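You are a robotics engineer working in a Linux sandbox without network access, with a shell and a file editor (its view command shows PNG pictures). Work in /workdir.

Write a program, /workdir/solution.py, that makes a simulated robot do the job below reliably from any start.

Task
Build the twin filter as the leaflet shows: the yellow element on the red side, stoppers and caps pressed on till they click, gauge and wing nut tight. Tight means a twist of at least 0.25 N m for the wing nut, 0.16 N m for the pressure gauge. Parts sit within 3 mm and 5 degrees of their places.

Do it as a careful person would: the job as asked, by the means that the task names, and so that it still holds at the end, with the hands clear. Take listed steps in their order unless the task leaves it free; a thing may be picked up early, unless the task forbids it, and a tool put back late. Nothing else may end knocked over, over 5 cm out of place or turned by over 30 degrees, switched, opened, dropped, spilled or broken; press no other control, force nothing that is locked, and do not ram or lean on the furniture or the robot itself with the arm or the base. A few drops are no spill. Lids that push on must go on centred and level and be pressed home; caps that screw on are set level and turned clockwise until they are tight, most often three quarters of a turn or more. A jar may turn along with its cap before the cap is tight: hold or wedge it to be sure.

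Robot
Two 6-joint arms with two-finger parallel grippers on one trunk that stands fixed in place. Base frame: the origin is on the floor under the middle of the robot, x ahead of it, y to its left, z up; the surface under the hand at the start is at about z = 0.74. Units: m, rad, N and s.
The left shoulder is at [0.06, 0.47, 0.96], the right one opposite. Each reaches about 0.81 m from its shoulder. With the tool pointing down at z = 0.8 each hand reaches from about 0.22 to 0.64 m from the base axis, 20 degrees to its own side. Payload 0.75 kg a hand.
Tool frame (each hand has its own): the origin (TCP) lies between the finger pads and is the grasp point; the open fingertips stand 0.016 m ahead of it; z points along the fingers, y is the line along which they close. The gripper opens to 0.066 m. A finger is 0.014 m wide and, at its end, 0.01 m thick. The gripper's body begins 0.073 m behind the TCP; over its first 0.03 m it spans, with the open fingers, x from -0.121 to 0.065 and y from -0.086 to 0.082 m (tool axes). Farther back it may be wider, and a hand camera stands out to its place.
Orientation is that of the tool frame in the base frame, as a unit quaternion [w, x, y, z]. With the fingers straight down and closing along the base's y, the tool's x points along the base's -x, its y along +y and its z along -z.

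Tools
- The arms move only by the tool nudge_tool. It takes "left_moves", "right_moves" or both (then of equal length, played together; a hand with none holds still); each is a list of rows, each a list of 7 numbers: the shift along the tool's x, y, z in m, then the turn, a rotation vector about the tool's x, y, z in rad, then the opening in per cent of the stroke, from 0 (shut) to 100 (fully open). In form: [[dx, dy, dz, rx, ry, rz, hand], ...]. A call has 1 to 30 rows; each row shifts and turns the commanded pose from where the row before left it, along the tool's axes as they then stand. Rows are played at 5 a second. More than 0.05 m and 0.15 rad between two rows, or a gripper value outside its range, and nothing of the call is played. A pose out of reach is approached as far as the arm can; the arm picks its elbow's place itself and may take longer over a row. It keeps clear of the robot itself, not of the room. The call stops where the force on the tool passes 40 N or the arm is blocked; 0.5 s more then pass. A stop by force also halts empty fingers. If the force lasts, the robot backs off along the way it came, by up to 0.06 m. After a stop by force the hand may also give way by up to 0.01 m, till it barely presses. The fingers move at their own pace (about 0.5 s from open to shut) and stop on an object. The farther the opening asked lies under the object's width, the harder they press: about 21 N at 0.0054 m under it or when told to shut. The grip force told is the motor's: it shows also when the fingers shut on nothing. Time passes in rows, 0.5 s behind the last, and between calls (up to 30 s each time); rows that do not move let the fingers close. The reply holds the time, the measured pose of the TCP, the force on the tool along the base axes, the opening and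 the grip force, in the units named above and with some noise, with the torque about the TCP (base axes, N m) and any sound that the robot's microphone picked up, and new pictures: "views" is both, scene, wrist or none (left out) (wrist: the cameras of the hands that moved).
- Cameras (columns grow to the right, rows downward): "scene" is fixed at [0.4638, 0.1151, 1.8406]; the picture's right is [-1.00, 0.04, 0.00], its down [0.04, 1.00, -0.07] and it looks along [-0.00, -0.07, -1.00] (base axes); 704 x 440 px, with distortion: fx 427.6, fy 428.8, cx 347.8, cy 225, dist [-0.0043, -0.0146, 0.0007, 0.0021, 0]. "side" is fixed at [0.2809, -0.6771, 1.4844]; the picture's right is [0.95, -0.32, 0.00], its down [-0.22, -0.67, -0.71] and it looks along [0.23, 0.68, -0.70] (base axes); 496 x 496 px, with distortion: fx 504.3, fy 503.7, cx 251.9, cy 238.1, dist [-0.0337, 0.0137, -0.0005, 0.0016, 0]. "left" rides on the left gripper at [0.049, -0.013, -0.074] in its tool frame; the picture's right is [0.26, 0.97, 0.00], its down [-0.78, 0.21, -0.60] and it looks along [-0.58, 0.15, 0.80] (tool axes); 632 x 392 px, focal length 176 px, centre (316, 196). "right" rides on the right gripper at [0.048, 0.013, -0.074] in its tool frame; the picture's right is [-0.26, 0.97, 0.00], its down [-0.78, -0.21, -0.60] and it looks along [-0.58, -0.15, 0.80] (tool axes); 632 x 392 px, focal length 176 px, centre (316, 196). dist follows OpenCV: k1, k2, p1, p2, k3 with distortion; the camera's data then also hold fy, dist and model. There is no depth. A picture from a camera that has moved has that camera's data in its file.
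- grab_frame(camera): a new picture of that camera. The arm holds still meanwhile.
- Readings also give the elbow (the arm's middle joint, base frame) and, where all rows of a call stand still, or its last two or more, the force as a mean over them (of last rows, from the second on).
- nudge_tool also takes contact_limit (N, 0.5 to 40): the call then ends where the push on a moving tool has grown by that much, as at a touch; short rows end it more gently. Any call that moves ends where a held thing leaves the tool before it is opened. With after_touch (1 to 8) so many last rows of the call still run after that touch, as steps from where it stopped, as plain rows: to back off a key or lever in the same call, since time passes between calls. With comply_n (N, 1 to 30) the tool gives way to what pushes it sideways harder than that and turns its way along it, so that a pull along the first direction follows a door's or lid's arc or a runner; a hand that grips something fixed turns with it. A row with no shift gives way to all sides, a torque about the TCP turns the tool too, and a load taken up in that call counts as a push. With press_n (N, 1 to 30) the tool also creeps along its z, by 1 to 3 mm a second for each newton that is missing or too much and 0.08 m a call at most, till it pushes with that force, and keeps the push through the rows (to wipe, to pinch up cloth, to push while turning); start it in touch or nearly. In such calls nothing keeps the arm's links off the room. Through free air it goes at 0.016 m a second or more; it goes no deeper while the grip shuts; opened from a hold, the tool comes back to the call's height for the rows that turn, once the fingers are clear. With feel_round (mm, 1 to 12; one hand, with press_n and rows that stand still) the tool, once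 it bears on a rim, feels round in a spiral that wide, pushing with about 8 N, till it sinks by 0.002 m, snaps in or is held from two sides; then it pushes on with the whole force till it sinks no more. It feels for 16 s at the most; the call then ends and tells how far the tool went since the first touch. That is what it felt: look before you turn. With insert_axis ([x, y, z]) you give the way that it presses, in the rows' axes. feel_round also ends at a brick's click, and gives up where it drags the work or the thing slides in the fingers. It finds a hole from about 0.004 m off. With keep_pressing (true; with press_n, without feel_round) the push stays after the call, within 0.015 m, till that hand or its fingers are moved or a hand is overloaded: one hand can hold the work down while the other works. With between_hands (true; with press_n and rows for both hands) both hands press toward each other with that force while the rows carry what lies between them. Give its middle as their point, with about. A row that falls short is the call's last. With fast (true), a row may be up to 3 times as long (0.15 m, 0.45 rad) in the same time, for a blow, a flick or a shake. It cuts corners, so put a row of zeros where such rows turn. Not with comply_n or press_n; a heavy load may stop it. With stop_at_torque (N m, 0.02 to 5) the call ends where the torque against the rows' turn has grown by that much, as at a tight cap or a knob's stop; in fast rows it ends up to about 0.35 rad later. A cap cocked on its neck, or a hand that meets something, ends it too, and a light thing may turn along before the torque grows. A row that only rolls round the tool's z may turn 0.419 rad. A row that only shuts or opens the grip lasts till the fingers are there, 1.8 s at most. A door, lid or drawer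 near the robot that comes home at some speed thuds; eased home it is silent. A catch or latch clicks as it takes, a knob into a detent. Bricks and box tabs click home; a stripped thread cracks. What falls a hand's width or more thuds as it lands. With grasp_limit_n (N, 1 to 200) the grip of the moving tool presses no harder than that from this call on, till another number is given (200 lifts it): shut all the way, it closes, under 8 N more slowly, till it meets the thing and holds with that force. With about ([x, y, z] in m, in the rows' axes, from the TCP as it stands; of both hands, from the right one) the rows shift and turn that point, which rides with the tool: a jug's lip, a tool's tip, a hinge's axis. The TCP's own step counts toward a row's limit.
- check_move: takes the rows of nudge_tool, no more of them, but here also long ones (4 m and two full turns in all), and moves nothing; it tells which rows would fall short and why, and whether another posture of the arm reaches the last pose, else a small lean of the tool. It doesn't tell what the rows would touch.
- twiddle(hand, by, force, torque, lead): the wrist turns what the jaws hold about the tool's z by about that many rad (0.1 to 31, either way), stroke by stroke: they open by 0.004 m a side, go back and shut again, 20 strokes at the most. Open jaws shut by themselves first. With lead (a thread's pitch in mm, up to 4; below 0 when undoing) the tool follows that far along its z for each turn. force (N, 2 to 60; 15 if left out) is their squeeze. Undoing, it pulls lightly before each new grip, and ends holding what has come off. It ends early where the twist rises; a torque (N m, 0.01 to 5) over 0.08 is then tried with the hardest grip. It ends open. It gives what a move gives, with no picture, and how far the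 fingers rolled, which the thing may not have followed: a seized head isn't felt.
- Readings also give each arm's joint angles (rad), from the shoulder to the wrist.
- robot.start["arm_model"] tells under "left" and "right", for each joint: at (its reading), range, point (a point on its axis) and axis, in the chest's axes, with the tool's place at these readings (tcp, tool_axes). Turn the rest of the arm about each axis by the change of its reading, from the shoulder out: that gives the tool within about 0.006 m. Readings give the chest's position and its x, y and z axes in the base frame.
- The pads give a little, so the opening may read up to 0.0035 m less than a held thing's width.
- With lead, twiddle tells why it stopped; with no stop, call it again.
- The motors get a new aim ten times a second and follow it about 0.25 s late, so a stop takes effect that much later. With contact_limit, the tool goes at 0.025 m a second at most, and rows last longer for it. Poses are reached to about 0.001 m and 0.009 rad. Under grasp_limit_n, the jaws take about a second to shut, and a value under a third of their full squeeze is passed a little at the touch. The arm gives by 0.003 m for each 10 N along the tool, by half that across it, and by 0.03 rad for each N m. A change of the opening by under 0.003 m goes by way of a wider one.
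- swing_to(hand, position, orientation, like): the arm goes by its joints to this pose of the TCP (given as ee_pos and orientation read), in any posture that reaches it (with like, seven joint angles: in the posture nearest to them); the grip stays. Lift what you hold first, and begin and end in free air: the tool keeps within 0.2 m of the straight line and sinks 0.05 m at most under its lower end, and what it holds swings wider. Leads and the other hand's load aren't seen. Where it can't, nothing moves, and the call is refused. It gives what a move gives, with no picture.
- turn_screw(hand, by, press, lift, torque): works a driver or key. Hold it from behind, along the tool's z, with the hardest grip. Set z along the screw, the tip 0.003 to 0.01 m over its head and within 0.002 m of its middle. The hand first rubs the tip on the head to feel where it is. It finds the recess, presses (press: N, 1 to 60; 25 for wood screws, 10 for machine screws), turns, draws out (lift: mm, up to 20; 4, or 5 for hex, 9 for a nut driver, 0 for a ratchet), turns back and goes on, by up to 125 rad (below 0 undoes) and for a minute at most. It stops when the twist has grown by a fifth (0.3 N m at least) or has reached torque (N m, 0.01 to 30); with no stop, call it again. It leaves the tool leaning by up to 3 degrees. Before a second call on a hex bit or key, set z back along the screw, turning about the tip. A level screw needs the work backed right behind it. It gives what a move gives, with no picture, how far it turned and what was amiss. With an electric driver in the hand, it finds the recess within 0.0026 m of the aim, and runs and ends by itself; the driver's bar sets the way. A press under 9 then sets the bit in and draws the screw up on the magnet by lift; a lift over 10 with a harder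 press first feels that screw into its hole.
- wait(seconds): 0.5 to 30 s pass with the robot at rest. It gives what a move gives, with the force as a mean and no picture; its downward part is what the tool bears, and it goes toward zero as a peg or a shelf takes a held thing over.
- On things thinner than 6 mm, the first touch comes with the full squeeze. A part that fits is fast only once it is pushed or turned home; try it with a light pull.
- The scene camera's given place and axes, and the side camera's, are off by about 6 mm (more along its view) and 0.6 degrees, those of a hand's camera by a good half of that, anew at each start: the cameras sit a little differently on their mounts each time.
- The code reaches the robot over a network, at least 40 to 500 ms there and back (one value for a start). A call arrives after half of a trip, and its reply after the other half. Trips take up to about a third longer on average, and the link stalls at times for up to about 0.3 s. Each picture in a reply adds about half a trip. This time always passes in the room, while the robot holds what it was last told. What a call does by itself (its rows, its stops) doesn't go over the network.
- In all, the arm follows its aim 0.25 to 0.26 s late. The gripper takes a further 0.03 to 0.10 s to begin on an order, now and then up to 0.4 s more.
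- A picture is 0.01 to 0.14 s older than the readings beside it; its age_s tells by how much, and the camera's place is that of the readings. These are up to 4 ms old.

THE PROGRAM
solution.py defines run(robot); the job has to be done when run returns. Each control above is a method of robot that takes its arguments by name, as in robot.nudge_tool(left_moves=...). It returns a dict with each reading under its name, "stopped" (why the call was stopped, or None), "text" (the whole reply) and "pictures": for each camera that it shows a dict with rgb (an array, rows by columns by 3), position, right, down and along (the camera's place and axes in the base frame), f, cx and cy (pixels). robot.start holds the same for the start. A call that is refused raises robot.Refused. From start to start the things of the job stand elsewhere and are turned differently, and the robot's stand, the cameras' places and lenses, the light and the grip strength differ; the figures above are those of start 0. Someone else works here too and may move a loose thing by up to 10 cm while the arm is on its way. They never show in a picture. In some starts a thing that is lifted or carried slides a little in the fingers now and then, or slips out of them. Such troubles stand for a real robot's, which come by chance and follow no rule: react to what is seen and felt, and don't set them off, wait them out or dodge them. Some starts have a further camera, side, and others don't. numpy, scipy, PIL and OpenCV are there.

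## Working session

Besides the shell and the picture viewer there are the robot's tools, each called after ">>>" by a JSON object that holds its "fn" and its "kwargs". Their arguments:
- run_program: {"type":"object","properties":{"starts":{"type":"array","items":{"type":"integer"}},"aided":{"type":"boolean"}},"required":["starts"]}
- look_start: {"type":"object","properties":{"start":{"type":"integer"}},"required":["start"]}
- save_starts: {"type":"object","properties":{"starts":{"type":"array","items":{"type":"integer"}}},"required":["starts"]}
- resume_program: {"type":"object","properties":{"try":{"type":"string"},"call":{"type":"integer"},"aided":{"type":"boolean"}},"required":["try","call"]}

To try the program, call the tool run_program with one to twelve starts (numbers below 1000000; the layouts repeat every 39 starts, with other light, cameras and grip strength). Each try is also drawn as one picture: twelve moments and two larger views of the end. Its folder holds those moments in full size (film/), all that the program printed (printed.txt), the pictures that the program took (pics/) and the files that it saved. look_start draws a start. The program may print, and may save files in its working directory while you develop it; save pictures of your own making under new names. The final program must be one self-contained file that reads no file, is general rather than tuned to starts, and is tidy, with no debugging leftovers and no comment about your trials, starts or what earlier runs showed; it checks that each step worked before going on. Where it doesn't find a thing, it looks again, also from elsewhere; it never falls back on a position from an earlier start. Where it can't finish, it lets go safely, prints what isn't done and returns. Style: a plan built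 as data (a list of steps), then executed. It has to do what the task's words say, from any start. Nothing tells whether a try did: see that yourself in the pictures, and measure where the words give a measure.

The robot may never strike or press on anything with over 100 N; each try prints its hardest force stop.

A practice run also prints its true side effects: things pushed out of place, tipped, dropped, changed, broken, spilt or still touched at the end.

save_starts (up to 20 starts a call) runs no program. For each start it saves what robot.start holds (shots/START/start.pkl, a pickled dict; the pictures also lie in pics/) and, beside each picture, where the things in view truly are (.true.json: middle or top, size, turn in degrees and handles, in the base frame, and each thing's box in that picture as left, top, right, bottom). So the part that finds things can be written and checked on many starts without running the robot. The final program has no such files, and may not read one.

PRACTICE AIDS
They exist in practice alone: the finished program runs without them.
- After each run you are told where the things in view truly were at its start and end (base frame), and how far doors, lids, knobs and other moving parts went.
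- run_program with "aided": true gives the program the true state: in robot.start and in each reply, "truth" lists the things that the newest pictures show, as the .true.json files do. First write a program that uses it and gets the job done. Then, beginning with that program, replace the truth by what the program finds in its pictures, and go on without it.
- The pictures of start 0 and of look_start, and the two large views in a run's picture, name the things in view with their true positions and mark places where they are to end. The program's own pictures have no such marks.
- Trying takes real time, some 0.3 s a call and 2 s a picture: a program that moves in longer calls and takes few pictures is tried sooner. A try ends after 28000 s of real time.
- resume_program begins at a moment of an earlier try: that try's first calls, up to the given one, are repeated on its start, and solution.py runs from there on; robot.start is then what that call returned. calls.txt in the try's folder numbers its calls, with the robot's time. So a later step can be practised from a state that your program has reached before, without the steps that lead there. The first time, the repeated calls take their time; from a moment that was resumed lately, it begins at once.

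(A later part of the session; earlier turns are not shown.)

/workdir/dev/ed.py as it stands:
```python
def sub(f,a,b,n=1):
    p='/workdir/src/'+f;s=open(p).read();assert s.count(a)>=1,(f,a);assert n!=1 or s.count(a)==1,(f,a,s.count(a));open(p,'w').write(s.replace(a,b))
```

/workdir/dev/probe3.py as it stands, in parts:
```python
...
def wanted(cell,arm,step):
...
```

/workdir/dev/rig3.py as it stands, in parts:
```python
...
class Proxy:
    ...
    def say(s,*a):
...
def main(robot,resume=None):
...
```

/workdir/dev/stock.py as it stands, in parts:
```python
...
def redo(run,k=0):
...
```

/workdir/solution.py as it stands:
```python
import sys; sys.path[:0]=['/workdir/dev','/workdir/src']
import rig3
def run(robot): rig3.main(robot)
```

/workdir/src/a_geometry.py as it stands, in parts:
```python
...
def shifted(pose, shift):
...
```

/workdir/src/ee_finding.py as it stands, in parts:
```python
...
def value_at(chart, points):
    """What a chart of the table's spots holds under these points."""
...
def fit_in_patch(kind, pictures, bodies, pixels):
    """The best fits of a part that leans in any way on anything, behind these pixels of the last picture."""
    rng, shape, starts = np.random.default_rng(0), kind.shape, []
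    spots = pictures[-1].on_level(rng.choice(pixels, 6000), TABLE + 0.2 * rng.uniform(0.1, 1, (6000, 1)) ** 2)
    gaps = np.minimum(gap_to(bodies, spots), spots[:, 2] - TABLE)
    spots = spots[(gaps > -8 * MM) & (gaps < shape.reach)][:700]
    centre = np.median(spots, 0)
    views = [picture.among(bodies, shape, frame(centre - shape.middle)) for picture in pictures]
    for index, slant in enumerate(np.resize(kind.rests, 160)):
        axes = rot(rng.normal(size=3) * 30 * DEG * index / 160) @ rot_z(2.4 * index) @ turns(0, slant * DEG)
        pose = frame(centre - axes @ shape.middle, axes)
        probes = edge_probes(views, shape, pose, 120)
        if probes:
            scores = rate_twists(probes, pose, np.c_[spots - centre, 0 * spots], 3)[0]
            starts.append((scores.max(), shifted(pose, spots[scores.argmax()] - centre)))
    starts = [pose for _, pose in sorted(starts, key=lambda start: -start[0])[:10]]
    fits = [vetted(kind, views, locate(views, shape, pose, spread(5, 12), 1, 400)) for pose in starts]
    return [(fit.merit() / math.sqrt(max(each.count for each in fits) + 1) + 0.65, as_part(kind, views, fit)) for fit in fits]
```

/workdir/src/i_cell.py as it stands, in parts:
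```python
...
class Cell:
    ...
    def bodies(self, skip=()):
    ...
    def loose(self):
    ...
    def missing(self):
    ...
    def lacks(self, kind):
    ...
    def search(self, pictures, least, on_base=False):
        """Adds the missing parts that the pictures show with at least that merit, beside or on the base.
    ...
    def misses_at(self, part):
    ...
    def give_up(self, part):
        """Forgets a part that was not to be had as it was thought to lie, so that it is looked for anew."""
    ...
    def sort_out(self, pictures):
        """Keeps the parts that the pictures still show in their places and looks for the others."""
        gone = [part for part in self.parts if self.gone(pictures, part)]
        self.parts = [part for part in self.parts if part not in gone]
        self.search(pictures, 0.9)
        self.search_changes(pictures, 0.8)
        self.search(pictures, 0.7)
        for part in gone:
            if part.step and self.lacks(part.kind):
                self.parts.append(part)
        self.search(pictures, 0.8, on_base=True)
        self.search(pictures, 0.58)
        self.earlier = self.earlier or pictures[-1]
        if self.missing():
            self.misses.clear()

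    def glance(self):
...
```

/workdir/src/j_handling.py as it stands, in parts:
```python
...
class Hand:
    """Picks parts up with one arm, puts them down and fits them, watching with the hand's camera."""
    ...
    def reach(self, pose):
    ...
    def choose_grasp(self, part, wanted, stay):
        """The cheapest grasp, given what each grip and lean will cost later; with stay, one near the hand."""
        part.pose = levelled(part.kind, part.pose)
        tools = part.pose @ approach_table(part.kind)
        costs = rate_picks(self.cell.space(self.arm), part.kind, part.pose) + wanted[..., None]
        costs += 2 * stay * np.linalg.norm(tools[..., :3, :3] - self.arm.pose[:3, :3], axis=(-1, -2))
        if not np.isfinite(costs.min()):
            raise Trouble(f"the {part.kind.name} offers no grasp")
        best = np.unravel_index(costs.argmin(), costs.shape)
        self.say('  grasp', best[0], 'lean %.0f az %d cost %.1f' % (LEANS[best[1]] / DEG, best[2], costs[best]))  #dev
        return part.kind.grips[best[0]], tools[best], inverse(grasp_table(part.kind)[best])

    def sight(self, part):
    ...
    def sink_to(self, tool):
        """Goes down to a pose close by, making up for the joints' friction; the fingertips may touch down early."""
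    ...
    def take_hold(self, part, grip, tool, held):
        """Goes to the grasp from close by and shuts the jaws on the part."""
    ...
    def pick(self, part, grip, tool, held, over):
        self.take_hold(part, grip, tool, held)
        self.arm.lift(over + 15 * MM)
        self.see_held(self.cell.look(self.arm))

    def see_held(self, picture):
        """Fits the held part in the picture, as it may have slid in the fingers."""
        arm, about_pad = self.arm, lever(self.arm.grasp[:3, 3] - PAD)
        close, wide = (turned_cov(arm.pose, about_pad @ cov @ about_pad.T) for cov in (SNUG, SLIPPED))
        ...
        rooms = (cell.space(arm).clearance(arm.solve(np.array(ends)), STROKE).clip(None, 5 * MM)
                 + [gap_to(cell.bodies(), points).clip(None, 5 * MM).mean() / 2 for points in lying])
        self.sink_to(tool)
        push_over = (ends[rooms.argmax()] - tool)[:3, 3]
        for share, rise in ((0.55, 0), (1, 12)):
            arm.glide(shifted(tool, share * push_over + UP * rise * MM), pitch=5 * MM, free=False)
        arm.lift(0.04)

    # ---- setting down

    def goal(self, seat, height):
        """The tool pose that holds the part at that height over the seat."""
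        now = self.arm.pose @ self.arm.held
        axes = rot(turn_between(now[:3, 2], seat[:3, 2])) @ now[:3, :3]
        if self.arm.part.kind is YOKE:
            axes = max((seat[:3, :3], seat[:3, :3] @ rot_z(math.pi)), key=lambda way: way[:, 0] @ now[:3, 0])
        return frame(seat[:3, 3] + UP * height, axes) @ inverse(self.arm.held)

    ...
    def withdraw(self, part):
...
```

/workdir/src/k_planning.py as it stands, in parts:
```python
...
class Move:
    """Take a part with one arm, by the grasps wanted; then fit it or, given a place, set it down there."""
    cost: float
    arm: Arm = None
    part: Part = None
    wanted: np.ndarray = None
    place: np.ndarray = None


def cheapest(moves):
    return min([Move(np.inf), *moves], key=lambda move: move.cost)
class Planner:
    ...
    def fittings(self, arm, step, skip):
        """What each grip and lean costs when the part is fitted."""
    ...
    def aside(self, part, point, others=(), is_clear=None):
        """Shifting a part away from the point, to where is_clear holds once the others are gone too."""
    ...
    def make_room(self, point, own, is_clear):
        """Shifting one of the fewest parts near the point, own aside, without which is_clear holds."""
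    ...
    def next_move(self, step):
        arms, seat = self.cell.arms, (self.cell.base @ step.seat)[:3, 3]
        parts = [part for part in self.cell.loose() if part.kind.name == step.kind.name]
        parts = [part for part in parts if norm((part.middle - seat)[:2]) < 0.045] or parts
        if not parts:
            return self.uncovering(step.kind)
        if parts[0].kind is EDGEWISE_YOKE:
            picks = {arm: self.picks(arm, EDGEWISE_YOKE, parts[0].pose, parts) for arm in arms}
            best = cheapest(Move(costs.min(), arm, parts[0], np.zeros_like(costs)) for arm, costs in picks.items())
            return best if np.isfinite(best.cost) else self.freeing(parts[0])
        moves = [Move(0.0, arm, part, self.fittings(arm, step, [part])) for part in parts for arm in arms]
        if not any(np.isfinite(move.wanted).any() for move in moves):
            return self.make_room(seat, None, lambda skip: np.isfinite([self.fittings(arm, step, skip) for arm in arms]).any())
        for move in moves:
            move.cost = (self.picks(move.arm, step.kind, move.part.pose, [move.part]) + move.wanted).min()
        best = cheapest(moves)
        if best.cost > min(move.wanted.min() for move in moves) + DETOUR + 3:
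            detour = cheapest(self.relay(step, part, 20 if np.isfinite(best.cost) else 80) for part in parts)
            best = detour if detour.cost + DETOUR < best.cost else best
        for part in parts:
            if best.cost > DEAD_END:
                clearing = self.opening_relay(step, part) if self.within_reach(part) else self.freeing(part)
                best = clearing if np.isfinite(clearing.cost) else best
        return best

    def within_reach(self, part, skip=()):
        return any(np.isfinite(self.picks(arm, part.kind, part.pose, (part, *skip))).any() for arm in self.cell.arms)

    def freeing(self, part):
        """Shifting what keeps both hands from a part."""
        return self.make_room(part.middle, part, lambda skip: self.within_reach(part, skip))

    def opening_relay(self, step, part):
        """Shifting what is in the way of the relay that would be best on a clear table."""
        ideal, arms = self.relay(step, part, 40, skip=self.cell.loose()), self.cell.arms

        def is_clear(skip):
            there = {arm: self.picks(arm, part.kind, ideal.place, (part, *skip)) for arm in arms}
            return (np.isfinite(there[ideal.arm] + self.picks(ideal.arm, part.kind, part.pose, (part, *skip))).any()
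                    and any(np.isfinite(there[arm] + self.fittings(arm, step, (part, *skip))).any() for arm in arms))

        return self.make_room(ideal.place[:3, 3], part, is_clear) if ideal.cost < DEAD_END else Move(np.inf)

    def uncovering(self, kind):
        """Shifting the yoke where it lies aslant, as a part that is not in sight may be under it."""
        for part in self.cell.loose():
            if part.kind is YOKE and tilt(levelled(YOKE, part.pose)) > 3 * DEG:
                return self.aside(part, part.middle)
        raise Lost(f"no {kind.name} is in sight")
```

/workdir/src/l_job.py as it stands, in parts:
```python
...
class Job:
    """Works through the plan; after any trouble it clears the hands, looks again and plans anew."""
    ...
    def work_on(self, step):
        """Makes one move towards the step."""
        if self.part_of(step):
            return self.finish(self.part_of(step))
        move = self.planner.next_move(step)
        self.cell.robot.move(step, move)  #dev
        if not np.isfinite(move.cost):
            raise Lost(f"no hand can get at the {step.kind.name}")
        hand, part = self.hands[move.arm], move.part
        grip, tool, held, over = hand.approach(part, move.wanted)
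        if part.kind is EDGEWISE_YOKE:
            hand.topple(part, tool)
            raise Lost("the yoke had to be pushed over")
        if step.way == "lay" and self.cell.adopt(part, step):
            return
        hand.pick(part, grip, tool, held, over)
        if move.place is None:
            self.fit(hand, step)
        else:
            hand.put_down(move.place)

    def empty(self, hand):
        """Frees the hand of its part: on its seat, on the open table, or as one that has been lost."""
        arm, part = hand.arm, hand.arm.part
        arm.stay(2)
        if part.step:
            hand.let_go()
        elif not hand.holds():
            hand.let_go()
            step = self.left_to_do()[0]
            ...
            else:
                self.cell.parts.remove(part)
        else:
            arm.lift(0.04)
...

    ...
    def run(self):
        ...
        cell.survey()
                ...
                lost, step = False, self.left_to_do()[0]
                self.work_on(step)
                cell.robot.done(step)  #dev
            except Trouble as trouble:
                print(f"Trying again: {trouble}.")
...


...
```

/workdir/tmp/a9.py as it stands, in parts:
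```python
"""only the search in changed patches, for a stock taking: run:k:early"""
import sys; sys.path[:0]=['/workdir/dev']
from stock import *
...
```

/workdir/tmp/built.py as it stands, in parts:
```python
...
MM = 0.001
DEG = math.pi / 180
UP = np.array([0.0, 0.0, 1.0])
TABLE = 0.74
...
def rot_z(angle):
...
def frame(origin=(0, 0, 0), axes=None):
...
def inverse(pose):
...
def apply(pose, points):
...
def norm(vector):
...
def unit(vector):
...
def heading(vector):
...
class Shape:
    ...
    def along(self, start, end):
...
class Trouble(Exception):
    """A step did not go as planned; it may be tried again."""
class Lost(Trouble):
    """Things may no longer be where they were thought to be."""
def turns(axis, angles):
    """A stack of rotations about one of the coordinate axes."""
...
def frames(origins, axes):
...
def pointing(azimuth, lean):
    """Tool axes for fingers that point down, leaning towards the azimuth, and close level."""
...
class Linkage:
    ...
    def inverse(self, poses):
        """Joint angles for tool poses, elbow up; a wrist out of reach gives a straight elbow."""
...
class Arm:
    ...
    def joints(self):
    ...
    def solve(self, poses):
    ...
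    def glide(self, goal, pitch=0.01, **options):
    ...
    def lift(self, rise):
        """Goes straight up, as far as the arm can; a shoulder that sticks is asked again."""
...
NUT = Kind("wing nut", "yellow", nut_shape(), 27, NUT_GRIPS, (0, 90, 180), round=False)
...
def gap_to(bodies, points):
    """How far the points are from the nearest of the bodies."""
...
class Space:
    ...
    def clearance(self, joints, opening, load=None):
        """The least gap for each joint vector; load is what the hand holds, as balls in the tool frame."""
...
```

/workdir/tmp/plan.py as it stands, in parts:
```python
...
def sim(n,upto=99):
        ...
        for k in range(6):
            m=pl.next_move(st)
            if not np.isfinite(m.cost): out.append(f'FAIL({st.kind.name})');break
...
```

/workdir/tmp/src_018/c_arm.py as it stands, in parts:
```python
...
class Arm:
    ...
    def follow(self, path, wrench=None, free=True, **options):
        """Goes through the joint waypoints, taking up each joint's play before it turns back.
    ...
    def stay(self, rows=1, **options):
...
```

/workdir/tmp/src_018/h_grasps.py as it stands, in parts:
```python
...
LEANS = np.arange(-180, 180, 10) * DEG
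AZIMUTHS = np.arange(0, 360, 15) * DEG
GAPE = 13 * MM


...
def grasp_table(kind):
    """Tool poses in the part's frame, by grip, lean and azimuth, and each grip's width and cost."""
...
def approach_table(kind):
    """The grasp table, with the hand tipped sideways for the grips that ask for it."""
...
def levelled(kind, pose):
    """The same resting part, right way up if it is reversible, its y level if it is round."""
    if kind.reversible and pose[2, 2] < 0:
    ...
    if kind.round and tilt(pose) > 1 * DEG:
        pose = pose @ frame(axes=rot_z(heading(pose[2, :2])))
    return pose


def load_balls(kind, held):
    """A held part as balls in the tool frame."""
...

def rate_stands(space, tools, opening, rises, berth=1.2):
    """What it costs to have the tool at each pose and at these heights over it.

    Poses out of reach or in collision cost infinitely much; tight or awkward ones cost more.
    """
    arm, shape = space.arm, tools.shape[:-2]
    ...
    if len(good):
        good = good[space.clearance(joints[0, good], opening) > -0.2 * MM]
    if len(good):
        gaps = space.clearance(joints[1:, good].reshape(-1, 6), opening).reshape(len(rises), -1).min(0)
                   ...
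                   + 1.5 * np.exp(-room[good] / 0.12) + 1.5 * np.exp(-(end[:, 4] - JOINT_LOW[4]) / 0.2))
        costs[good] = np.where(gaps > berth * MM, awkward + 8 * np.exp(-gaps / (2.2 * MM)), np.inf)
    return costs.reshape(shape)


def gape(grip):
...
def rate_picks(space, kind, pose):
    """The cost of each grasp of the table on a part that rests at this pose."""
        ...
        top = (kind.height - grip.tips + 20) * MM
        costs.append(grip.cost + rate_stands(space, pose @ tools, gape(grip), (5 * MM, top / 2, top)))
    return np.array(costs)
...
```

```bash
cd /workdir; cat > tmp/e1.py <<'EOF'
import sys; sys.path[:0]=['/workdir/dev']
from ed import sub
sub('ee_finding.py','''            starts.append((scores.max(), shifted(pose, spots[scores.argmax()] - centre)))
    starts = [pose for _, pose in sorted(starts, key=lambda start: -start[0])[:10]]
''','''            starts[slant].append((scores.max(), shifted(pose, spots[scores.argmax()] - centre)))
    starts = [pose for each in starts.values() for _, pose in sorted(each, key=lambda start: -start[0])[:16 // len(starts)]]
''')
sub('ee_finding.py','rng, shape, starts = np.random.default_rng(0), kind.shape, []','rng, shape, starts = np.random.default_rng(0), kind.shape, {slant: [] for slant in kind.rests}')
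EOF
python tmp/e1.py; cd dev; time python ../tmp/a9.py 018_start45:1:60 018_start45:2:60 018_start78:1:468 018_start107:2:934
```

```text
018_start45:1:60 14s
     TAKE pressure gauge 1.03 [298.0, -470.0, 757.0] 179 
     skip pressure gauge 0.93 [297.0, -470.0, 747.0] 8 
     skip pressure gauge 0.89 [294.0, -474.0, 750.0] 53 
     skip pressure gauge 0.85 [294.0, -467.0, 756.0] 131 
018_start45:2:60 18s
     TAKE pressure gauge 1.03 [390.0, 2.0, 793.0] 158 
     skip pressure gauge 0.77 [364.0, 17.0, 767.0] 175 
     skip pressure gauge 0.76 [385.0, -2.0, 783.0] 48 
     skip pressure gauge 0.71 [369.0, 18.0, 768.0] 172 
018_start78:1:468 15s
     TAKE seal ring 0.94 [534.0, 128.0, 759.0] 41 
     skip seal ring 0.48 [492.0, 389.0, 745.0] 20 
     skip seal ring 0.46 [492.0, 390.0, 747.0] 7 
018_start107:2:934 9s
     TAKE wing nut 1.05 [329.0, -392.0, 748.0] 111 
     skip wing nut 0.86 [323.0, -386.0, 750.0] 153 
     skip wing nut 0.85 [324.0, -381.0, 757.0] 68 
     skip wing nut 0.85 [330.0, -386.0, 746.0] 168 
real	1m0.276s
user	0m58.548s
sys	0m1.106s
```

```bash
cd /workdir; cat > tmp/e2.py <<'EOF'
import sys; sys.path[:0]=['/workdir/dev']
from ed import sub
# levelled nut
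sub('h_grasps.py','''    """The same resting part, right way up if it is reversible, its y level if it is round."""''',
 '''    """The same resting part, right way up if it is reversible; its y is level if it is round, a lying nut's wings too."""''')
sub('h_grasps.py','''        pose = pose @ frame(axes=rot_z(heading(pose[2, :2])))
    return pose
''','''        pose = pose @ frame(axes=rot_z(heading(pose[2, :2])))
    if kind is NUT and abs(pose[2, 0]) < 0.35 * abs(pose[2, 1]):
        pose = pose @ frame(axes=rot_z(-math.atan(pose[2, 0] / pose[2, 1])))
    return pose
''')
# loose grasps
sub('h_grasps.py','def rate_stands(space, tools, opening, rises, berth=1.2):','def rate_stands(space, tools, opening, rises, berth=1.2, short=0.2):')
sub('h_grasps.py','''    Poses out of reach or in collision cost infinitely much; tight or awkward ones cost more.
''','''    Poses out of reach or in collision cost infinitely much; tight or awkward ones cost more, and so
    do those that the hand has to stay over by up to short mm.
''')
sub('h_grasps.py','''        good = good[space.clearance(joints[0, good], opening) > -0.2 * MM]
''','''        depths = -space.clearance(joints[0, good], opening) / MM
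        good, depths = good[depths < short], depths[depths < short].clip(0)
''')
sub('h_grasps.py','awkward + 8 * np.exp(-gaps / (2.2 * MM)), np.inf)','awkward + 8 * np.exp(-gaps / (2.2 * MM)) + 1.5 * depths, np.inf)')
sub('h_grasps.py','(5 * MM, top / 2, top)))','(5 * MM, top / 2, top), short=3))')
# choose_grasp
sub('j_handling.py','''        """The cheapest grasp, given what each grip and lean will cost later; with stay, one near the hand."""
        part.pose = levelled(part.kind, part.pose)
        tools = part.pose @ approach_table(part.kind)
        costs = rate_picks(self.cell.space(self.arm), part.kind, part.pose) + wanted[..., None]
        costs += 2 * stay * np.linalg.norm(tools[..., :3, :3] - self.arm.pose[:3, :3], axis=(-1, -2))
        if not np.isfinite(costs.min()):
            raise Trouble(f"the {part.kind.name} offers no grasp")
        best = np.unravel_index(costs.argmin(), costs.shape)
        self.say('  grasp', best[0], 'lean %.0f az %d cost %.1f' % (LEANS[best[1]] / DEG, best[2], costs[best]))  #dev
        return part.kind.grips[best[0]], tools[best], inverse(grasp_table(part.kind)[best])
''','''        """The cheapest grasp, given what each grip and lean will cost later, as (grip, tool, part in the tool).

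        With stay it is one near the hand; where grasps have missed before, chance has a say.
        """
        cell, arm, pose = self.cell, self.arm, levelled(part.kind, part.pose)
        space, tools = cell.space(arm), pose @ approach_table(part.kind)
        costs = rate_picks(space, part.kind, pose) + wanted[..., None]
        if stay:
            costs += 2 * np.linalg.norm(tools[..., :3, :3] - arm.pose[:3, :3], axis=(-1, -2))
        else:
            costs += cell.misses_at(part) * cell.rng.uniform(0, 4, costs.shape)
        if not np.isfinite(costs.min()):
            raise Trouble(f"the {part.kind.name} offers no grasp")
        best = np.unravel_index(costs.argmin(), costs.shape)
        grip = part.kind.grips[best[0]]
        raised = UP * max(0, -space.clearance(arm.solve(tools[best])[None], gape(grip))[0])
        self.say('  grasp', best[0], 'lean %.0f az %d cost %.1f raised %.1f' % (LEANS[best[1]] / DEG, best[2], costs[best], raised[2] * 1e3))  #dev
        return grip, shifted(tools[best], raised), inverse(shifted(pose @ grasp_table(part.kind)[best], raised)) @ pose
''')
sub('j_handling.py','''            cell.parts.remove(part)
            raise Lost(f"the {part.kind.name} is not where it was")''','''            cell.give_up(part)
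            raise Lost(f"the {part.kind.name} is not where it was")''')
sub('j_handling.py','''        self.take_hold(part, grip, tool, held)
        self.arm.lift(over + 15 * MM)
''','''        try:
            self.take_hold(part, grip, tool, held)
        except Lost:
            self.cell.give_up(part)
            raise
        self.arm.lift(over + 15 * MM)
''')
sub('j_handling.py','''    # ---- setting down
''','''    def rake(self, part, tool):
        """Pushes a part with the shut fingers, which start at this pose behind it."""
        cell, arm = self.cell, self.arm
        arm.jaws, way = 0.0, unit((part.middle - apply(tool, FINGERTIP)) * (1, 1, 0))
        self.reach(shifted(tool, UP * (part.top - apply(tool, FINGERTIP)[2] + 0.015)))
        cell.parts.remove(part)
        arm.glide(shifted(tool, UP * 6 * MM))
        self.sink_to(tool)
        for share in np.linspace(0.2, 1, 5):
            arm.glide(shifted(tool, share * RAKE * way), pitch=5 * MM, free=False)
            if arm.strained or norm((arm.pose - tool)[:2, 3]) < share * RAKE - 12 * MM:
                break
        arm.glide(shifted(arm.pose, -5 * MM * way), free=False)
        arm.lift(0.04)

    # ---- setting down
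''')
sub('h_grasps.py','''GAPE = 13 * MM
''','''FINGERTIP = np.array([3.7, 0.0, 16.0]) * MM
GAPE, RAKE = 13 * MM, 50 * MM
''')
# planner
sub('k_planning.py','''    """Take a part with one arm, by the grasps wanted; then fit it or, given a place, set it down there."""''',
'''    """Take a part with one arm, by the grasps wanted; then fit it or, given a place, set it down there.

    Given a tool pose behind the part instead, push it along.
    """''')
sub('k_planning.py','''    place: np.ndarray = None

''','''    place: np.ndarray = None
    behind: np.ndarray = None

''')
sub('k_planning.py','''            return best if np.isfinite(best.cost) else self.freeing(parts[0])
''','''            return self.or_else(best if np.isfinite(best.cost) else self.freeing(parts[0]), parts)
''')
sub('k_planning.py','''            return self.make_room(seat, None, lambda skip: np.isfinite([self.fittings(arm, step, skip) for arm in arms]).any())
''','''            move = self.make_room(seat, None, lambda skip: np.isfinite([self.fittings(arm, step, skip) for arm in arms]).any())
            return self.or_else(move, [min(self.cell.loose(), key=lambda part: norm(part.middle - seat))])
''')
sub('k_planning.py','''                best = clearing if np.isfinite(clearing.cost) else best
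        return best

''','''                best = clearing if np.isfinite(clearing.cost) else best
        return self.or_else(best, parts)

    def or_else(self, move, parts):
        """The move if there is one; else these parts are looked for anew and, if found the same, one is pushed."""
        if np.isfinite(move.cost):
            return move
        unsure = [part for part in parts if not self.cell.misses_at(part)]
        for part in unsure:
            self.cell.give_up(part)
        if not unsure:
            move = cheapest(self.raking(arm, part) for part in parts for arm in self.cell.arms)
        if not np.isfinite(move.cost):
            raise Lost(f"no hand can get at the {parts[0].kind.name}")
        return move

    def raking(self, arm, part):
        """Pushing a part towards where there is more room, and where this arm reaches well."""
        cell, points, best = self.cell, apply(part.pose, part.kind.shape.points), Move(np.inf)
        others, inland, low = cell.bodies([part]), cell.inland(), points[:, 2].min()
        with_it, without = cell.space(arm, alone=True), cell.space(arm, [part], alone=True)
        axes = pointing(AZIMUTHS, np.radians([0, 20, 40, 60])[:, None])
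        for way in turns(2, AZIMUTHS)[:, :, 0]:
            path = points + np.linspace(0.2, 0.8, 4)[:, None, None] * RAKE * way
            gaps = gap_to(others, path + UP * 3 * MM).min(1)
            if gaps.min() < min(0, gap_to(others, points).min()) - MM or value_at(inland, path[-1]).min() < 0.02:
                continue
            tip = part.middle + way * (((points - part.middle) @ way).min() - 13 * MM)
            tip[2] = low + np.clip(0.3 * (part.top - low), 2 * MM, 10 * MM)
            tools = frames(tip - axes @ FINGERTIP, axes)
            costs = rate_stands(with_it, tools, 0.0, (5 * MM, 0.02, part.top - tip[2] + 0.015))
            for share in (0.3, 0.65, 1):
                costs += rate_stands(without, frame(share * RAKE * way) @ tools, 0.0, (5 * MM,)) / 3
            ahead = gap_to(others, path[-1] * (1, 1, 0) + UP * (TABLE + 5 * MM)).min()
            cost = costs.min() + 4 * math.exp(-ahead / 0.03) + 40 * abs(norm(path[-1].mean(0) - arm.linkage.shoulder) - 0.47)
            best = cheapest([best, Move(cost, arm, part, behind=tools[np.unravel_index(costs.argmin(), costs.shape)])])
        return best

''')
sub('k_planning.py','''                return self.aside(part, part.middle)
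''','''                return self.or_else(self.aside(part, part.middle), [part])
''')
sub('l_job.py','''        if not np.isfinite(move.cost):
            raise Lost(f"no hand can get at the {step.kind.name}")
        hand, part = self.hands[move.arm], move.part
''','''        hand, part = self.hands[move.arm], move.part
        if move.behind is not None:
            hand.rake(part, move.behind)
            raise Lost(f"the {part.kind.name} had to be pushed into the open")
''')
sub('i_cell.py','''        if self.missing():
            self.misses.clear()
''','''        self.misses = [miss for miss in self.misses if not self.lacks(miss.kind)]
''')
sub('l_job.py','''                self.work_on(step)
''','''                self.work_on(step)
                cell.misses.clear()
''')
EOF
python tmp/e2.py; python dev/build.py tmp/built.py; cat dev/data.py | head -20; sed -i 's/m=pl.next_move(st)/try: m=pl.next_move(st)\n            except Lost as e: out.append(f"FAIL({e})");break/' tmp/plan.py; (python tmp/plan.py $(seq 0 2 38) > tmp/p0.txt 2>&1 &  python tmp/plan.py $(seq 1 2 37) > tmp/p1.txt 2>&1; wait); sort -n tmp/p0.txt tmp/p1.txt
```

```text
2610 lines, longest 129
"""offline detection dataset from the logs"""
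from rig2 import *
class R0:
    def __init__(s,start): s.start=start;s.say=lambda *a:None
def load_case(run,which=0):
    """cell (as after the survey), wrist pictures, raw scene picture, truth moved into the cell's frame"""
    E=[];start=None
    with open(f'/workdir/runs/{run}/log.pkl','rb') as f:
        while True:
            try: e=pickle.load(f)
            except (EOFError,pickle.UnpicklingError): break
            if start is None: start=e['reply']
            if e['ctx'].get('tag') in('overview','scene2'):
                if e['reply'].get('pictures'): E.append(e)
                if e['ctx']['tag']=='scene2': break
    cell=Cell(R0(start));restore(cell,run,E[0]['n']);pics=[];T={}
    for e in E:
        for c,p in e['reply']['pictures'].items():
            pic=Picture(unpack(p));pic.screens=[];pic.name=c
            if c in SIDES:
0 20s r4 [BLOCK tube l 3] l4 r4 l1 l1 l1 l1 l1 l2 l1 r6 r1 r2 r2 r4
1 21s l4 l1 r2 l1 l3 l0 l0 l1 l1 l0 l1 [lid r 4] l1 r2 r3 l2
2 13s l3 r3 r1 l1 r2 l0 l1 l1 l3 l0 r1 r1 r1 r1 r4
3 14s r3 r2 r3 l2 [ring l 8] r1 l1 l4 l1 r1 l1 r4 r1 r1 r1 r3
4 13s r2 r1 r1 l5 l1 l1 l0 l1 l1 r1 l1 r1 r1 r1 r1
5 18s r4 r1 r2 l1 l3 l1 r2 l1 l1 r1 l2 r1 r1 r10 r3
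6 11s r4 r2 r1 l1 l6 l1 l2 l0 r1 l1 r1 r2 r1 r1 r3
7 25s r3 l1 r1 r3 [BLOCK element r 2] r4 r1 l5 l1 r3 r1 l5 r1 r2 r1 r1
8 22s r3 r1 r1 l1 [ring l 5] r1 l1 l2 l1 l2 r1 r2 r1 r1 r9 r1
9 39s r3 [BLOCK yoke r 2] r1 r1 l2 [ring l 5] r1 [BLOCK tube r 2] r2 r0 r1 [stopper l 3] r0 r1 r1 r1 r1 r1 r1
10 11s l3 r2 r1 l1 l4 l1 l1 l0 l1 r1 r1 r1 r1 r1 l1
11 14s r3 r3 l2 l1 [ring l 6] r2 l1 l2 l1 l1 l1 r3 r1 r1 r1 r2
12 9s r5 l1 r1 l1 l1 l0 l1 l1 l2 l0 l1 l3 r1 r3 r5
13 15s r3 r1 r1 l1 [ring l 5] r1 l1 l2 l1 l2 r1 r1 r1 r1 r1 r1
14 10s r3 l4 r2 l1 l6 l1 l2 l0 l1 r1 r2 r1 r1 r1 r1
15 15s r3 r1 r1 l1 [ring l 5] r1 l1 l2 l1 l1 r1 r2 r1 r1 r2 r1
16 34s r3 r2 r1 l1 [BLOCK tube r 2] [ring l 6] r2 r1 l2 l1 l2 r1 r0 r1 r1 r1 r1
17 13s r4 r2 r4 l1 r1 l0 l1 l1 l1 l1 r1 r1 r1 r3 r3
18 11s r4 r1 r2 l1 l6 l1 l2 l0 l1 l1 r2 r1 r2 r3 r2
19 15s r4 r2 l3 l1 [ring l 5] r1 l1 r1 l1 r1 l1 r2 r2 r2 r1 r4
20 12s r6 l1 l2 l1 l1 l1 l0 l1 l1 r1 l2 r1 l2 r3 l2
21 15s r3 r1 r1 l1 [ring l 6] r1 l1 l3 l1 r1 r1 r1 r1 r1 r1 r2
22 26s r4 l3 r1 l2 [BLOCK tube l 3] [ring l 6] r1 l1 l2 l1 l1 l1 r1 r2 r1 r1 l3
23 12s r4 l2 r2 l1 l2 l1 l1 l1 l1 l0 l1 r1 r2 r1 r3
24 19s r2 r1 r1 [ring l 5] r1 l4 r1 l1 r1 l1 r1 r1 r1 r1 topple0 r1 r1
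25 13s r4 r2 r2 l1 l2 l1 l1 l0 l1 l1 r1 r2 r1 r1 l1
26 12s l3 l1 r1 l1 l1 l1 l1 l0 l1 l0 r1 r1 r3 r1 r2
27 31s r3 [BLOCK yoke l 10] [BLOCK tube l 3] l3 r1 l1 l3 l1 l1 l0 l1 l1 l1 r1 r2 l1 l2
28 25s r3 [BLOCK tube r 3] r3 r1 l1 [ring l 6] r2 l1 r1 l1 l2 l1 r1 r1 r1 r1 r3
29 24s r4 [BLOCK tube r 2] r4 r1 l1 l6 l1 l2 l1 r1 l1 r1 r1 r1 r1 r5
30 28s r3 [BLOCK tube r 2] r2 r1 l2 [ring l 6] r1 r3 r2 l1 l3 r1 r2 r1 r1 r3 r1
31 11s r2 r1 r1 r1 l2 r1 l1 r0 r2 r1 r1 r1 r1 r1 r1
32 11s r3 r2 r1 l1 r5 l1 r1 r1 l2 r1 r2 r1 r1 r1 r3
33 11s r6 r2 l1 l1 l1 l1 l1 l1 l1 l1 l2 r1 r1 r1 r2
34 15s r3 r1 r1 l1 [ring l 6] r1 l1 l3 l1 r1 l1 r1 r1 r1 r2 r2
35 23s r3 r2 r3 l1 [ring l 5] r1 r4 r3 l1 l8 r2 l2 r1 r1 r1 r3
36 11s r3 r2 r4 l1 r1 l1 l2 l1 l1 l1 l2 r2 r1 r2 r4
37 43s r3 r3 [BLOCK yoke r 2] r1 l2 [ring l 6] r1 r0 [element l 3] r0 r1 [stopper l 4] r0 r0 r1 r1 r1 r1 r1
38 12s l4 r3 r1 l1 l2 l1 l1 l0 l1 l1 r1 l1 r2 r1 r4
```

```bash
cd /workdir; python tmp/slips.py '01[3-8]' | cut -c1-220; grep -h "TEXT" runs/018_start78/log.txt runs/018_start107/log.txt | grep -i -E "slip|left the" | cut -c1-400 | head -4; grep -h END runs/018*/log.txt
```

```text
013_start12 [780 polished tube | the left  row 7 (left hand): left the tool | after gripped
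         found polished tube 0.88 [293. 49. 798.] tilt 0 true-est [ 0. 1. -0.] tilt 0
013_start12 [812 polished tube | the left  row 7 (left hand): left the tool | after gripped
         found polished tube 0.87 [295. 50. 796.] tilt 1 true-est [0. 1. 1.] tilt 0
013_start16 [305 blue port cap | the blue port cap is not where it was | after sight
         found blue port cap 1.31 [ 489. -496. 749.] tilt 0 true-est [-0. 1. -0.] tilt 0
013_start24 [236 red port cap | the blue yoke seems to have moved | after weak
         found blue yoke 1.19 [ 487. -282. 753.] tilt 1 true-est [-2. -3. 0.] tilt 90
013_start24 [553 seal ring | the right  row 9 (right hand): left the tool | after hover
         found seal ring 1.12 [ 236. -133. 780.] tilt 14 true-est [ 1. -0. 1.] tilt 17
013_start24 [810 polished tube | the right  row 7 (right hand): left the tool | after gripped
         found polished tube 0.81 [ 599. -101. 796.] tilt 0 true-est [ 2. -4. 1.] tilt 0
013_start27 [576 white filter element | the white filter element is not where it was | after sight
         found white filter element 1.12 [234. 165. 777.] tilt 0 true-est [1. 1. 0.] tilt 0
013_start27 [985 blue yoke | the left  row 1 (left hand): left the tool | after gripped
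         found blue yoke 1.22 [572. 516. 745.] tilt 1 true-est [ 3. -2. 1.] tilt 0
013_start29 [483 seal ring | the base is not where it was | after base
013_start29 [726 polished tube | the left  row 11 (left hand): left the tool | after held
         found polished tube 0.80 [461. 28. 786.] tilt 68 true-est [-0. 2. -0.] tilt 67
013_start35 [667 green stopper | the green stopper is not where it was | after sight
         found green stopper 1.13 [580. 232. 754.] tilt 1 true-est [-0. 1. -1.] tilt 0
013_start35 [790 polished tube | the base is not where it was | after base
013_start37 [62 pressure gauge | the blue yoke seems to have moved | after weak
013_start37 [334 tube lid | the tube lid is not where it was | after sight
         found tube lid 1.10 [ 587. -354. 754.] tilt 1 true-est [1. 1. 2.] tilt 0
014_start1 [61 seal ring | the seal ring is not where it was | after sight
         found seal ring 1.07 [599. 378. 743.] tilt 2 true-est [ 3. -2. -1.] tilt 0
015_start18 [165 seal ring | the base is not where it was | after base
015_start6 [391 seal ring | the left  row 8 (left hand): left the tool | after hover
016_start55 [1105 wing nut | the right  row 3 (right hand): left the tool | after turn
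016_start63 [334 blue port cap | the tube lid seems to have moved | after weak
         found tube lid 1.13 [ 452. -506. 755.] tilt 1
016_start68 [489 seal ring | the seal ring is not where it was | after sight
         found seal ring 1.18 [427. 420. 742.] tilt 1
016_start68 [870 tube lid | the right  row 7 (right hand): left the tool | after gripped
         found tube lid 1.08 [ 526. -164. 754.] tilt 1
016_start76 [717 polished tube | the right  row 12 (right hand): left the tool | after held
016_start76 [1265 wing nut | the base is not where it was | after base
018_start107 [945 wing nut | the right  row 4 (right hand): left the tool | after gripped
         found wing nut 0.88 [ 329. -392. 747.] tilt 110
018_start42 [822 blue yoke | the right  row 9 (right hand): left the tool | after held
         found blue yoke 1.06 [ 531. -433. 749.] tilt 4
018_start45 [62 pressure gauge | the pressure gauge is not where it was | after sight
         found pressure gauge 1.01 [ 295. -474. 749.] tilt 53
018_start49 [723 blue yoke | the blue yoke is not where it was | after sight
         found blue yoke 1.24 [ 394. -360. 744.] tilt 1
018_start50 [469 seal ring | the seal ring is not where it was | after sight
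         found seal ring 1.18 [449. 585. 740.] tilt 0
018_start50 [1301 wing nut | back the right  row 7 (right hand): left the tool | after TROUBLE
018_start53 [398 seal ring | the seal ring is not where it was | after sight
         found seal ring 1.18 [342. 419. 742.] tilt 1
018_start78 [483 seal ring | the left  row 1 (left hand): left the tool | after held
         found seal ring 0.70 [ 471. -126. 749.] tilt 1
         found seal ring 0.89 [534. 127. 759.] tilt 42
[483 978s] TEXT ['stopped in row 1 (left hand): the held thing left the tool; the commanded pose is now the measured one']
[945 1848s] TEXT ['stopped in row 4 (right hand): the held thing left the tool; the commanded pose is now the measured one']
[1081 2184s] END cpu 175 rss 402
[1330 2389s] END cpu 211 rss 396
[1360 2481s] END cpu 193 rss 402
[1058 1995s] END cpu 172 rss 400
[1372 2573s] END cpu 225 rss 400
[1031 1969s] END cpu 162 rss 403
[1122 2068s] END cpu 190 rss 399
[1331 2889s] END cpu 282 rss 405
```

```bash
cd /workdir; cat >> dev/rig3.py <<'EOF'
def harness(seed,chance=.36,most=7):
    """drops parts on purpose and leaves out most of the screwing, to practise the recovery"""
    rng=np.random.default_rng(seed);state=dict(plan=None,count=0);pick,follow=Hand.pick,Arm.follow
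    def new_pick(hand,part,*a):
        state['plan']=None
        if state['count']<most and rng.random()<chance: state['plan']='lift' if rng.random()<.3 else 'go'
        pick(hand,part,*a)
    def new_follow(arm,path,*a,**k):
        if arm.part and not arm.part.step and sys._getframe(1).f_code.co_name==state['plan']:
            how=state['plan'];state['plan']=None;state['count']+=1
            follow(arm,path[:rng.integers(1,len(path)+1)])
            arm.robot.say('DROP',how,arm.part.kind.name,((arm.pose@arm.held)[:3,3]*1e3).round())
            arm.jaws=min(STROKE,arm.opening+.005);arm.stay(3);arm.jaws=0.;arm.stay(4)
            raise Lost('dropped on purpose')
        follow(arm,path,*a,**k)
    def screw(job,part,hand=None):
        part.done=True
        if hand: hand.withdraw(part)
    Hand.pick,Arm.follow,Job.screw,Proxy.most=new_pick,new_follow,screw,22
EOF
cat > dev/stub_drop.py <<'EOF'
import sys; sys.path[:0]=['/workdir/dev','/workdir/src']
import rig3
def run(robot):
    rig3.harness(int(abs(robot.start['left_ee_pos'][0])*1e4)+int(abs(robot.start['right_ee_pos'][1])*1e4))
    rig3.main(robot)
EOF
cd dev; (python stock.py 013_start12 013_start18 013_start24 013_start29 013_start37 > ../tmp/s0.txt 2>&1 & python stock.py 013_start2 013_start9 013_start27 013_start35 013_start16 > ../tmp/s1.txt 2>&1; wait); cat ../tmp/s0.txt ../tmp/s1.txt | cut -c1-200
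```

```text
Traceback (most recent call last):
  File "/workdir/dev/stock.py", line 21, in <module>
    run,_,k=a.partition(':');job,R,_,t=redo(run,int(k or 0))
                                       ~~~~^^^^^^^^^^^^^^^^^
  File "/workdir/dev/stock.py", line 16, in redo
    E=stocks(run)[k];truth=E[-1]['reply'].get('truth') or [];tb=next((t for t in truth if t['name']=='filter base'),None)
      ~~~~~~~~~~~^^^
IndexError: list index out of range
Traceback (most recent call last):
  File "/workdir/dev/stock.py", line 21, in <module>
    run,_,k=a.partition(':');job,R,_,t=redo(run,int(k or 0))
                                       ~~~~^^^^^^^^^^^^^^^^^
  File "/workdir/dev/stock.py", line 16, in redo
    E=stocks(run)[k];truth=E[-1]['reply'].get('truth') or [];tb=next((t for t in truth if t['name']=='filter base'),None)
      ~~~~~~~~~~~^^^
IndexError: list index out of range
```

```bash
cd /workdir; ls runs | tr '\n' ' '; du -sh runs; df -h . | tail -1; cat > tmp/a10.py <<'EOF'
"""redo first stock takings, compare with what the run found"""
import sys,re; sys.path[:0]=['/workdir/dev']
from stock import *
for run in sys.argv[1:]:
    job,R,_,t=redo(run,0);old=[]
    for l in open(f'/workdir/runs/{run}/log.txt'):
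        if 'STOCK' in l: break
        m=re.search(r'found (.*) (\d\.\d\d) \[(.*?)\] tilt (\d+)',l)
        if m: old.append((m[1],np.array(m[3].split(),float),int(m[4])))
    diff=[o for o in R.out if not any(n==o[0] and norm(p-o[2])<4 and abs(ti-int(o[3][5:]))<8 for n,p,ti in old)]
    print(run,'%.0fs'%t,len(old),len(R.out),[k.name for k in job.cell.missing()],diff,[x for x in old if any(d[0]==x[0] for d in diff)],flush=True)
EOF
cd dev; (python ../tmp/a10.py 018_start{78,40,42,43,49} 016_start{48,76,63,68} > ../tmp/s0.txt 2>&1 & python ../tmp/a10.py 018_start{50,52,53,107,45} 016_start{55,44,46,47} > ../tmp/s1.txt 2>&1; wait); cat ../tmp/s0.txt ../tmp/s1.txt | cut -c1-300
```

```text
003_start3 005_start37 005_start9 006_start11 006_start3 006_start5 007_start11 007_start3 008_start11 008_start29 008_start3 008_start5 009_start25 009_start26 009_start33 010_start25 010_start26 010_start31 010_start33 010_start65 011_start0 011_start1 011_start2 011_start3 011_start4 011_start5 011_start6 011_start7 012_start1 012_start10 012_start11 012_start13 013_start12 013_start16 013_start18 013_start2 013_start24 013_start27 013_start29 013_start35 013_start37 013_start9 014_start1 014_start14 014_start16 014_start20 014_start25 014_start29 014_start6 015_start1 015_start18 015_start29 015_start35 015_start6 016_start44 016_start46 016_start47 016_start48 016_start55 016_start63 016_start68 016_start76 017_start68 018_start107 018_start40 018_start42 018_start43 018_start45 018_start49 018_start50 018_start52 018_start53 018_start78 2.4G	runs
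/dev/vda        252G  4.1G   78G   5% /
018_start78 29s 15 15 [] [] []
018_start40 28s 15 15 [] [] []
018_start42 37s 15 15 [] [] []
018_start43 34s 15 15 [] [] []
018_start49 32s 15 15 [] [] []
Traceback (most recent call last):
  File "/workdir/dev/../tmp/a10.py", line 5, in <module>
    job,R,_,t=redo(run,0);old=[]
              ~~~~^^^^^^^
  File "/workdir/dev/stock.py", line 16, in redo
    E=stocks(run)[k];truth=E[-1]['reply'].get('truth') or [];tb=next((t for t in truth if t['name']=='filter base'),None)
      ~~~~~~~~~~~^^^
IndexError: list index out of range
018_start50 27s 15 15 [] [] []
018_start52 30s 15 15 [] [] []
018_start53 41s 15 15 [] [('seal ring', '1.22', [302.0, 350.0, 743.0], 'tilt 0', '')] [('seal ring', array([438., 263., 755.]), 21), ('seal ring', array([303., 349., 746.]), 13)]
018_start107 31s 15 15 [] [] []
018_start45 34s 15 15 [] [] []
Traceback (most recent call last):
  File "/workdir/dev/../tmp/a10.py", line 5, in <module>
    job,R,_,t=redo(run,0);old=[]
              ~~~~^^^^^^^
  File "/workdir/dev/stock.py", line 16, in redo
    E=stocks(run)[k];truth=E[-1]['reply'].get('truth') or [];tb=next((t for t in truth if t['name']=='filter base'),None)
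      ~~~~~~~~~~~^^^
IndexError: list index out of range
```

```bash
cd /workdir; cp dev/stub_drop.py solution.py; rm -rf tmp/src_019; cp -r src tmp/src_019
```

```text
(no output)
```

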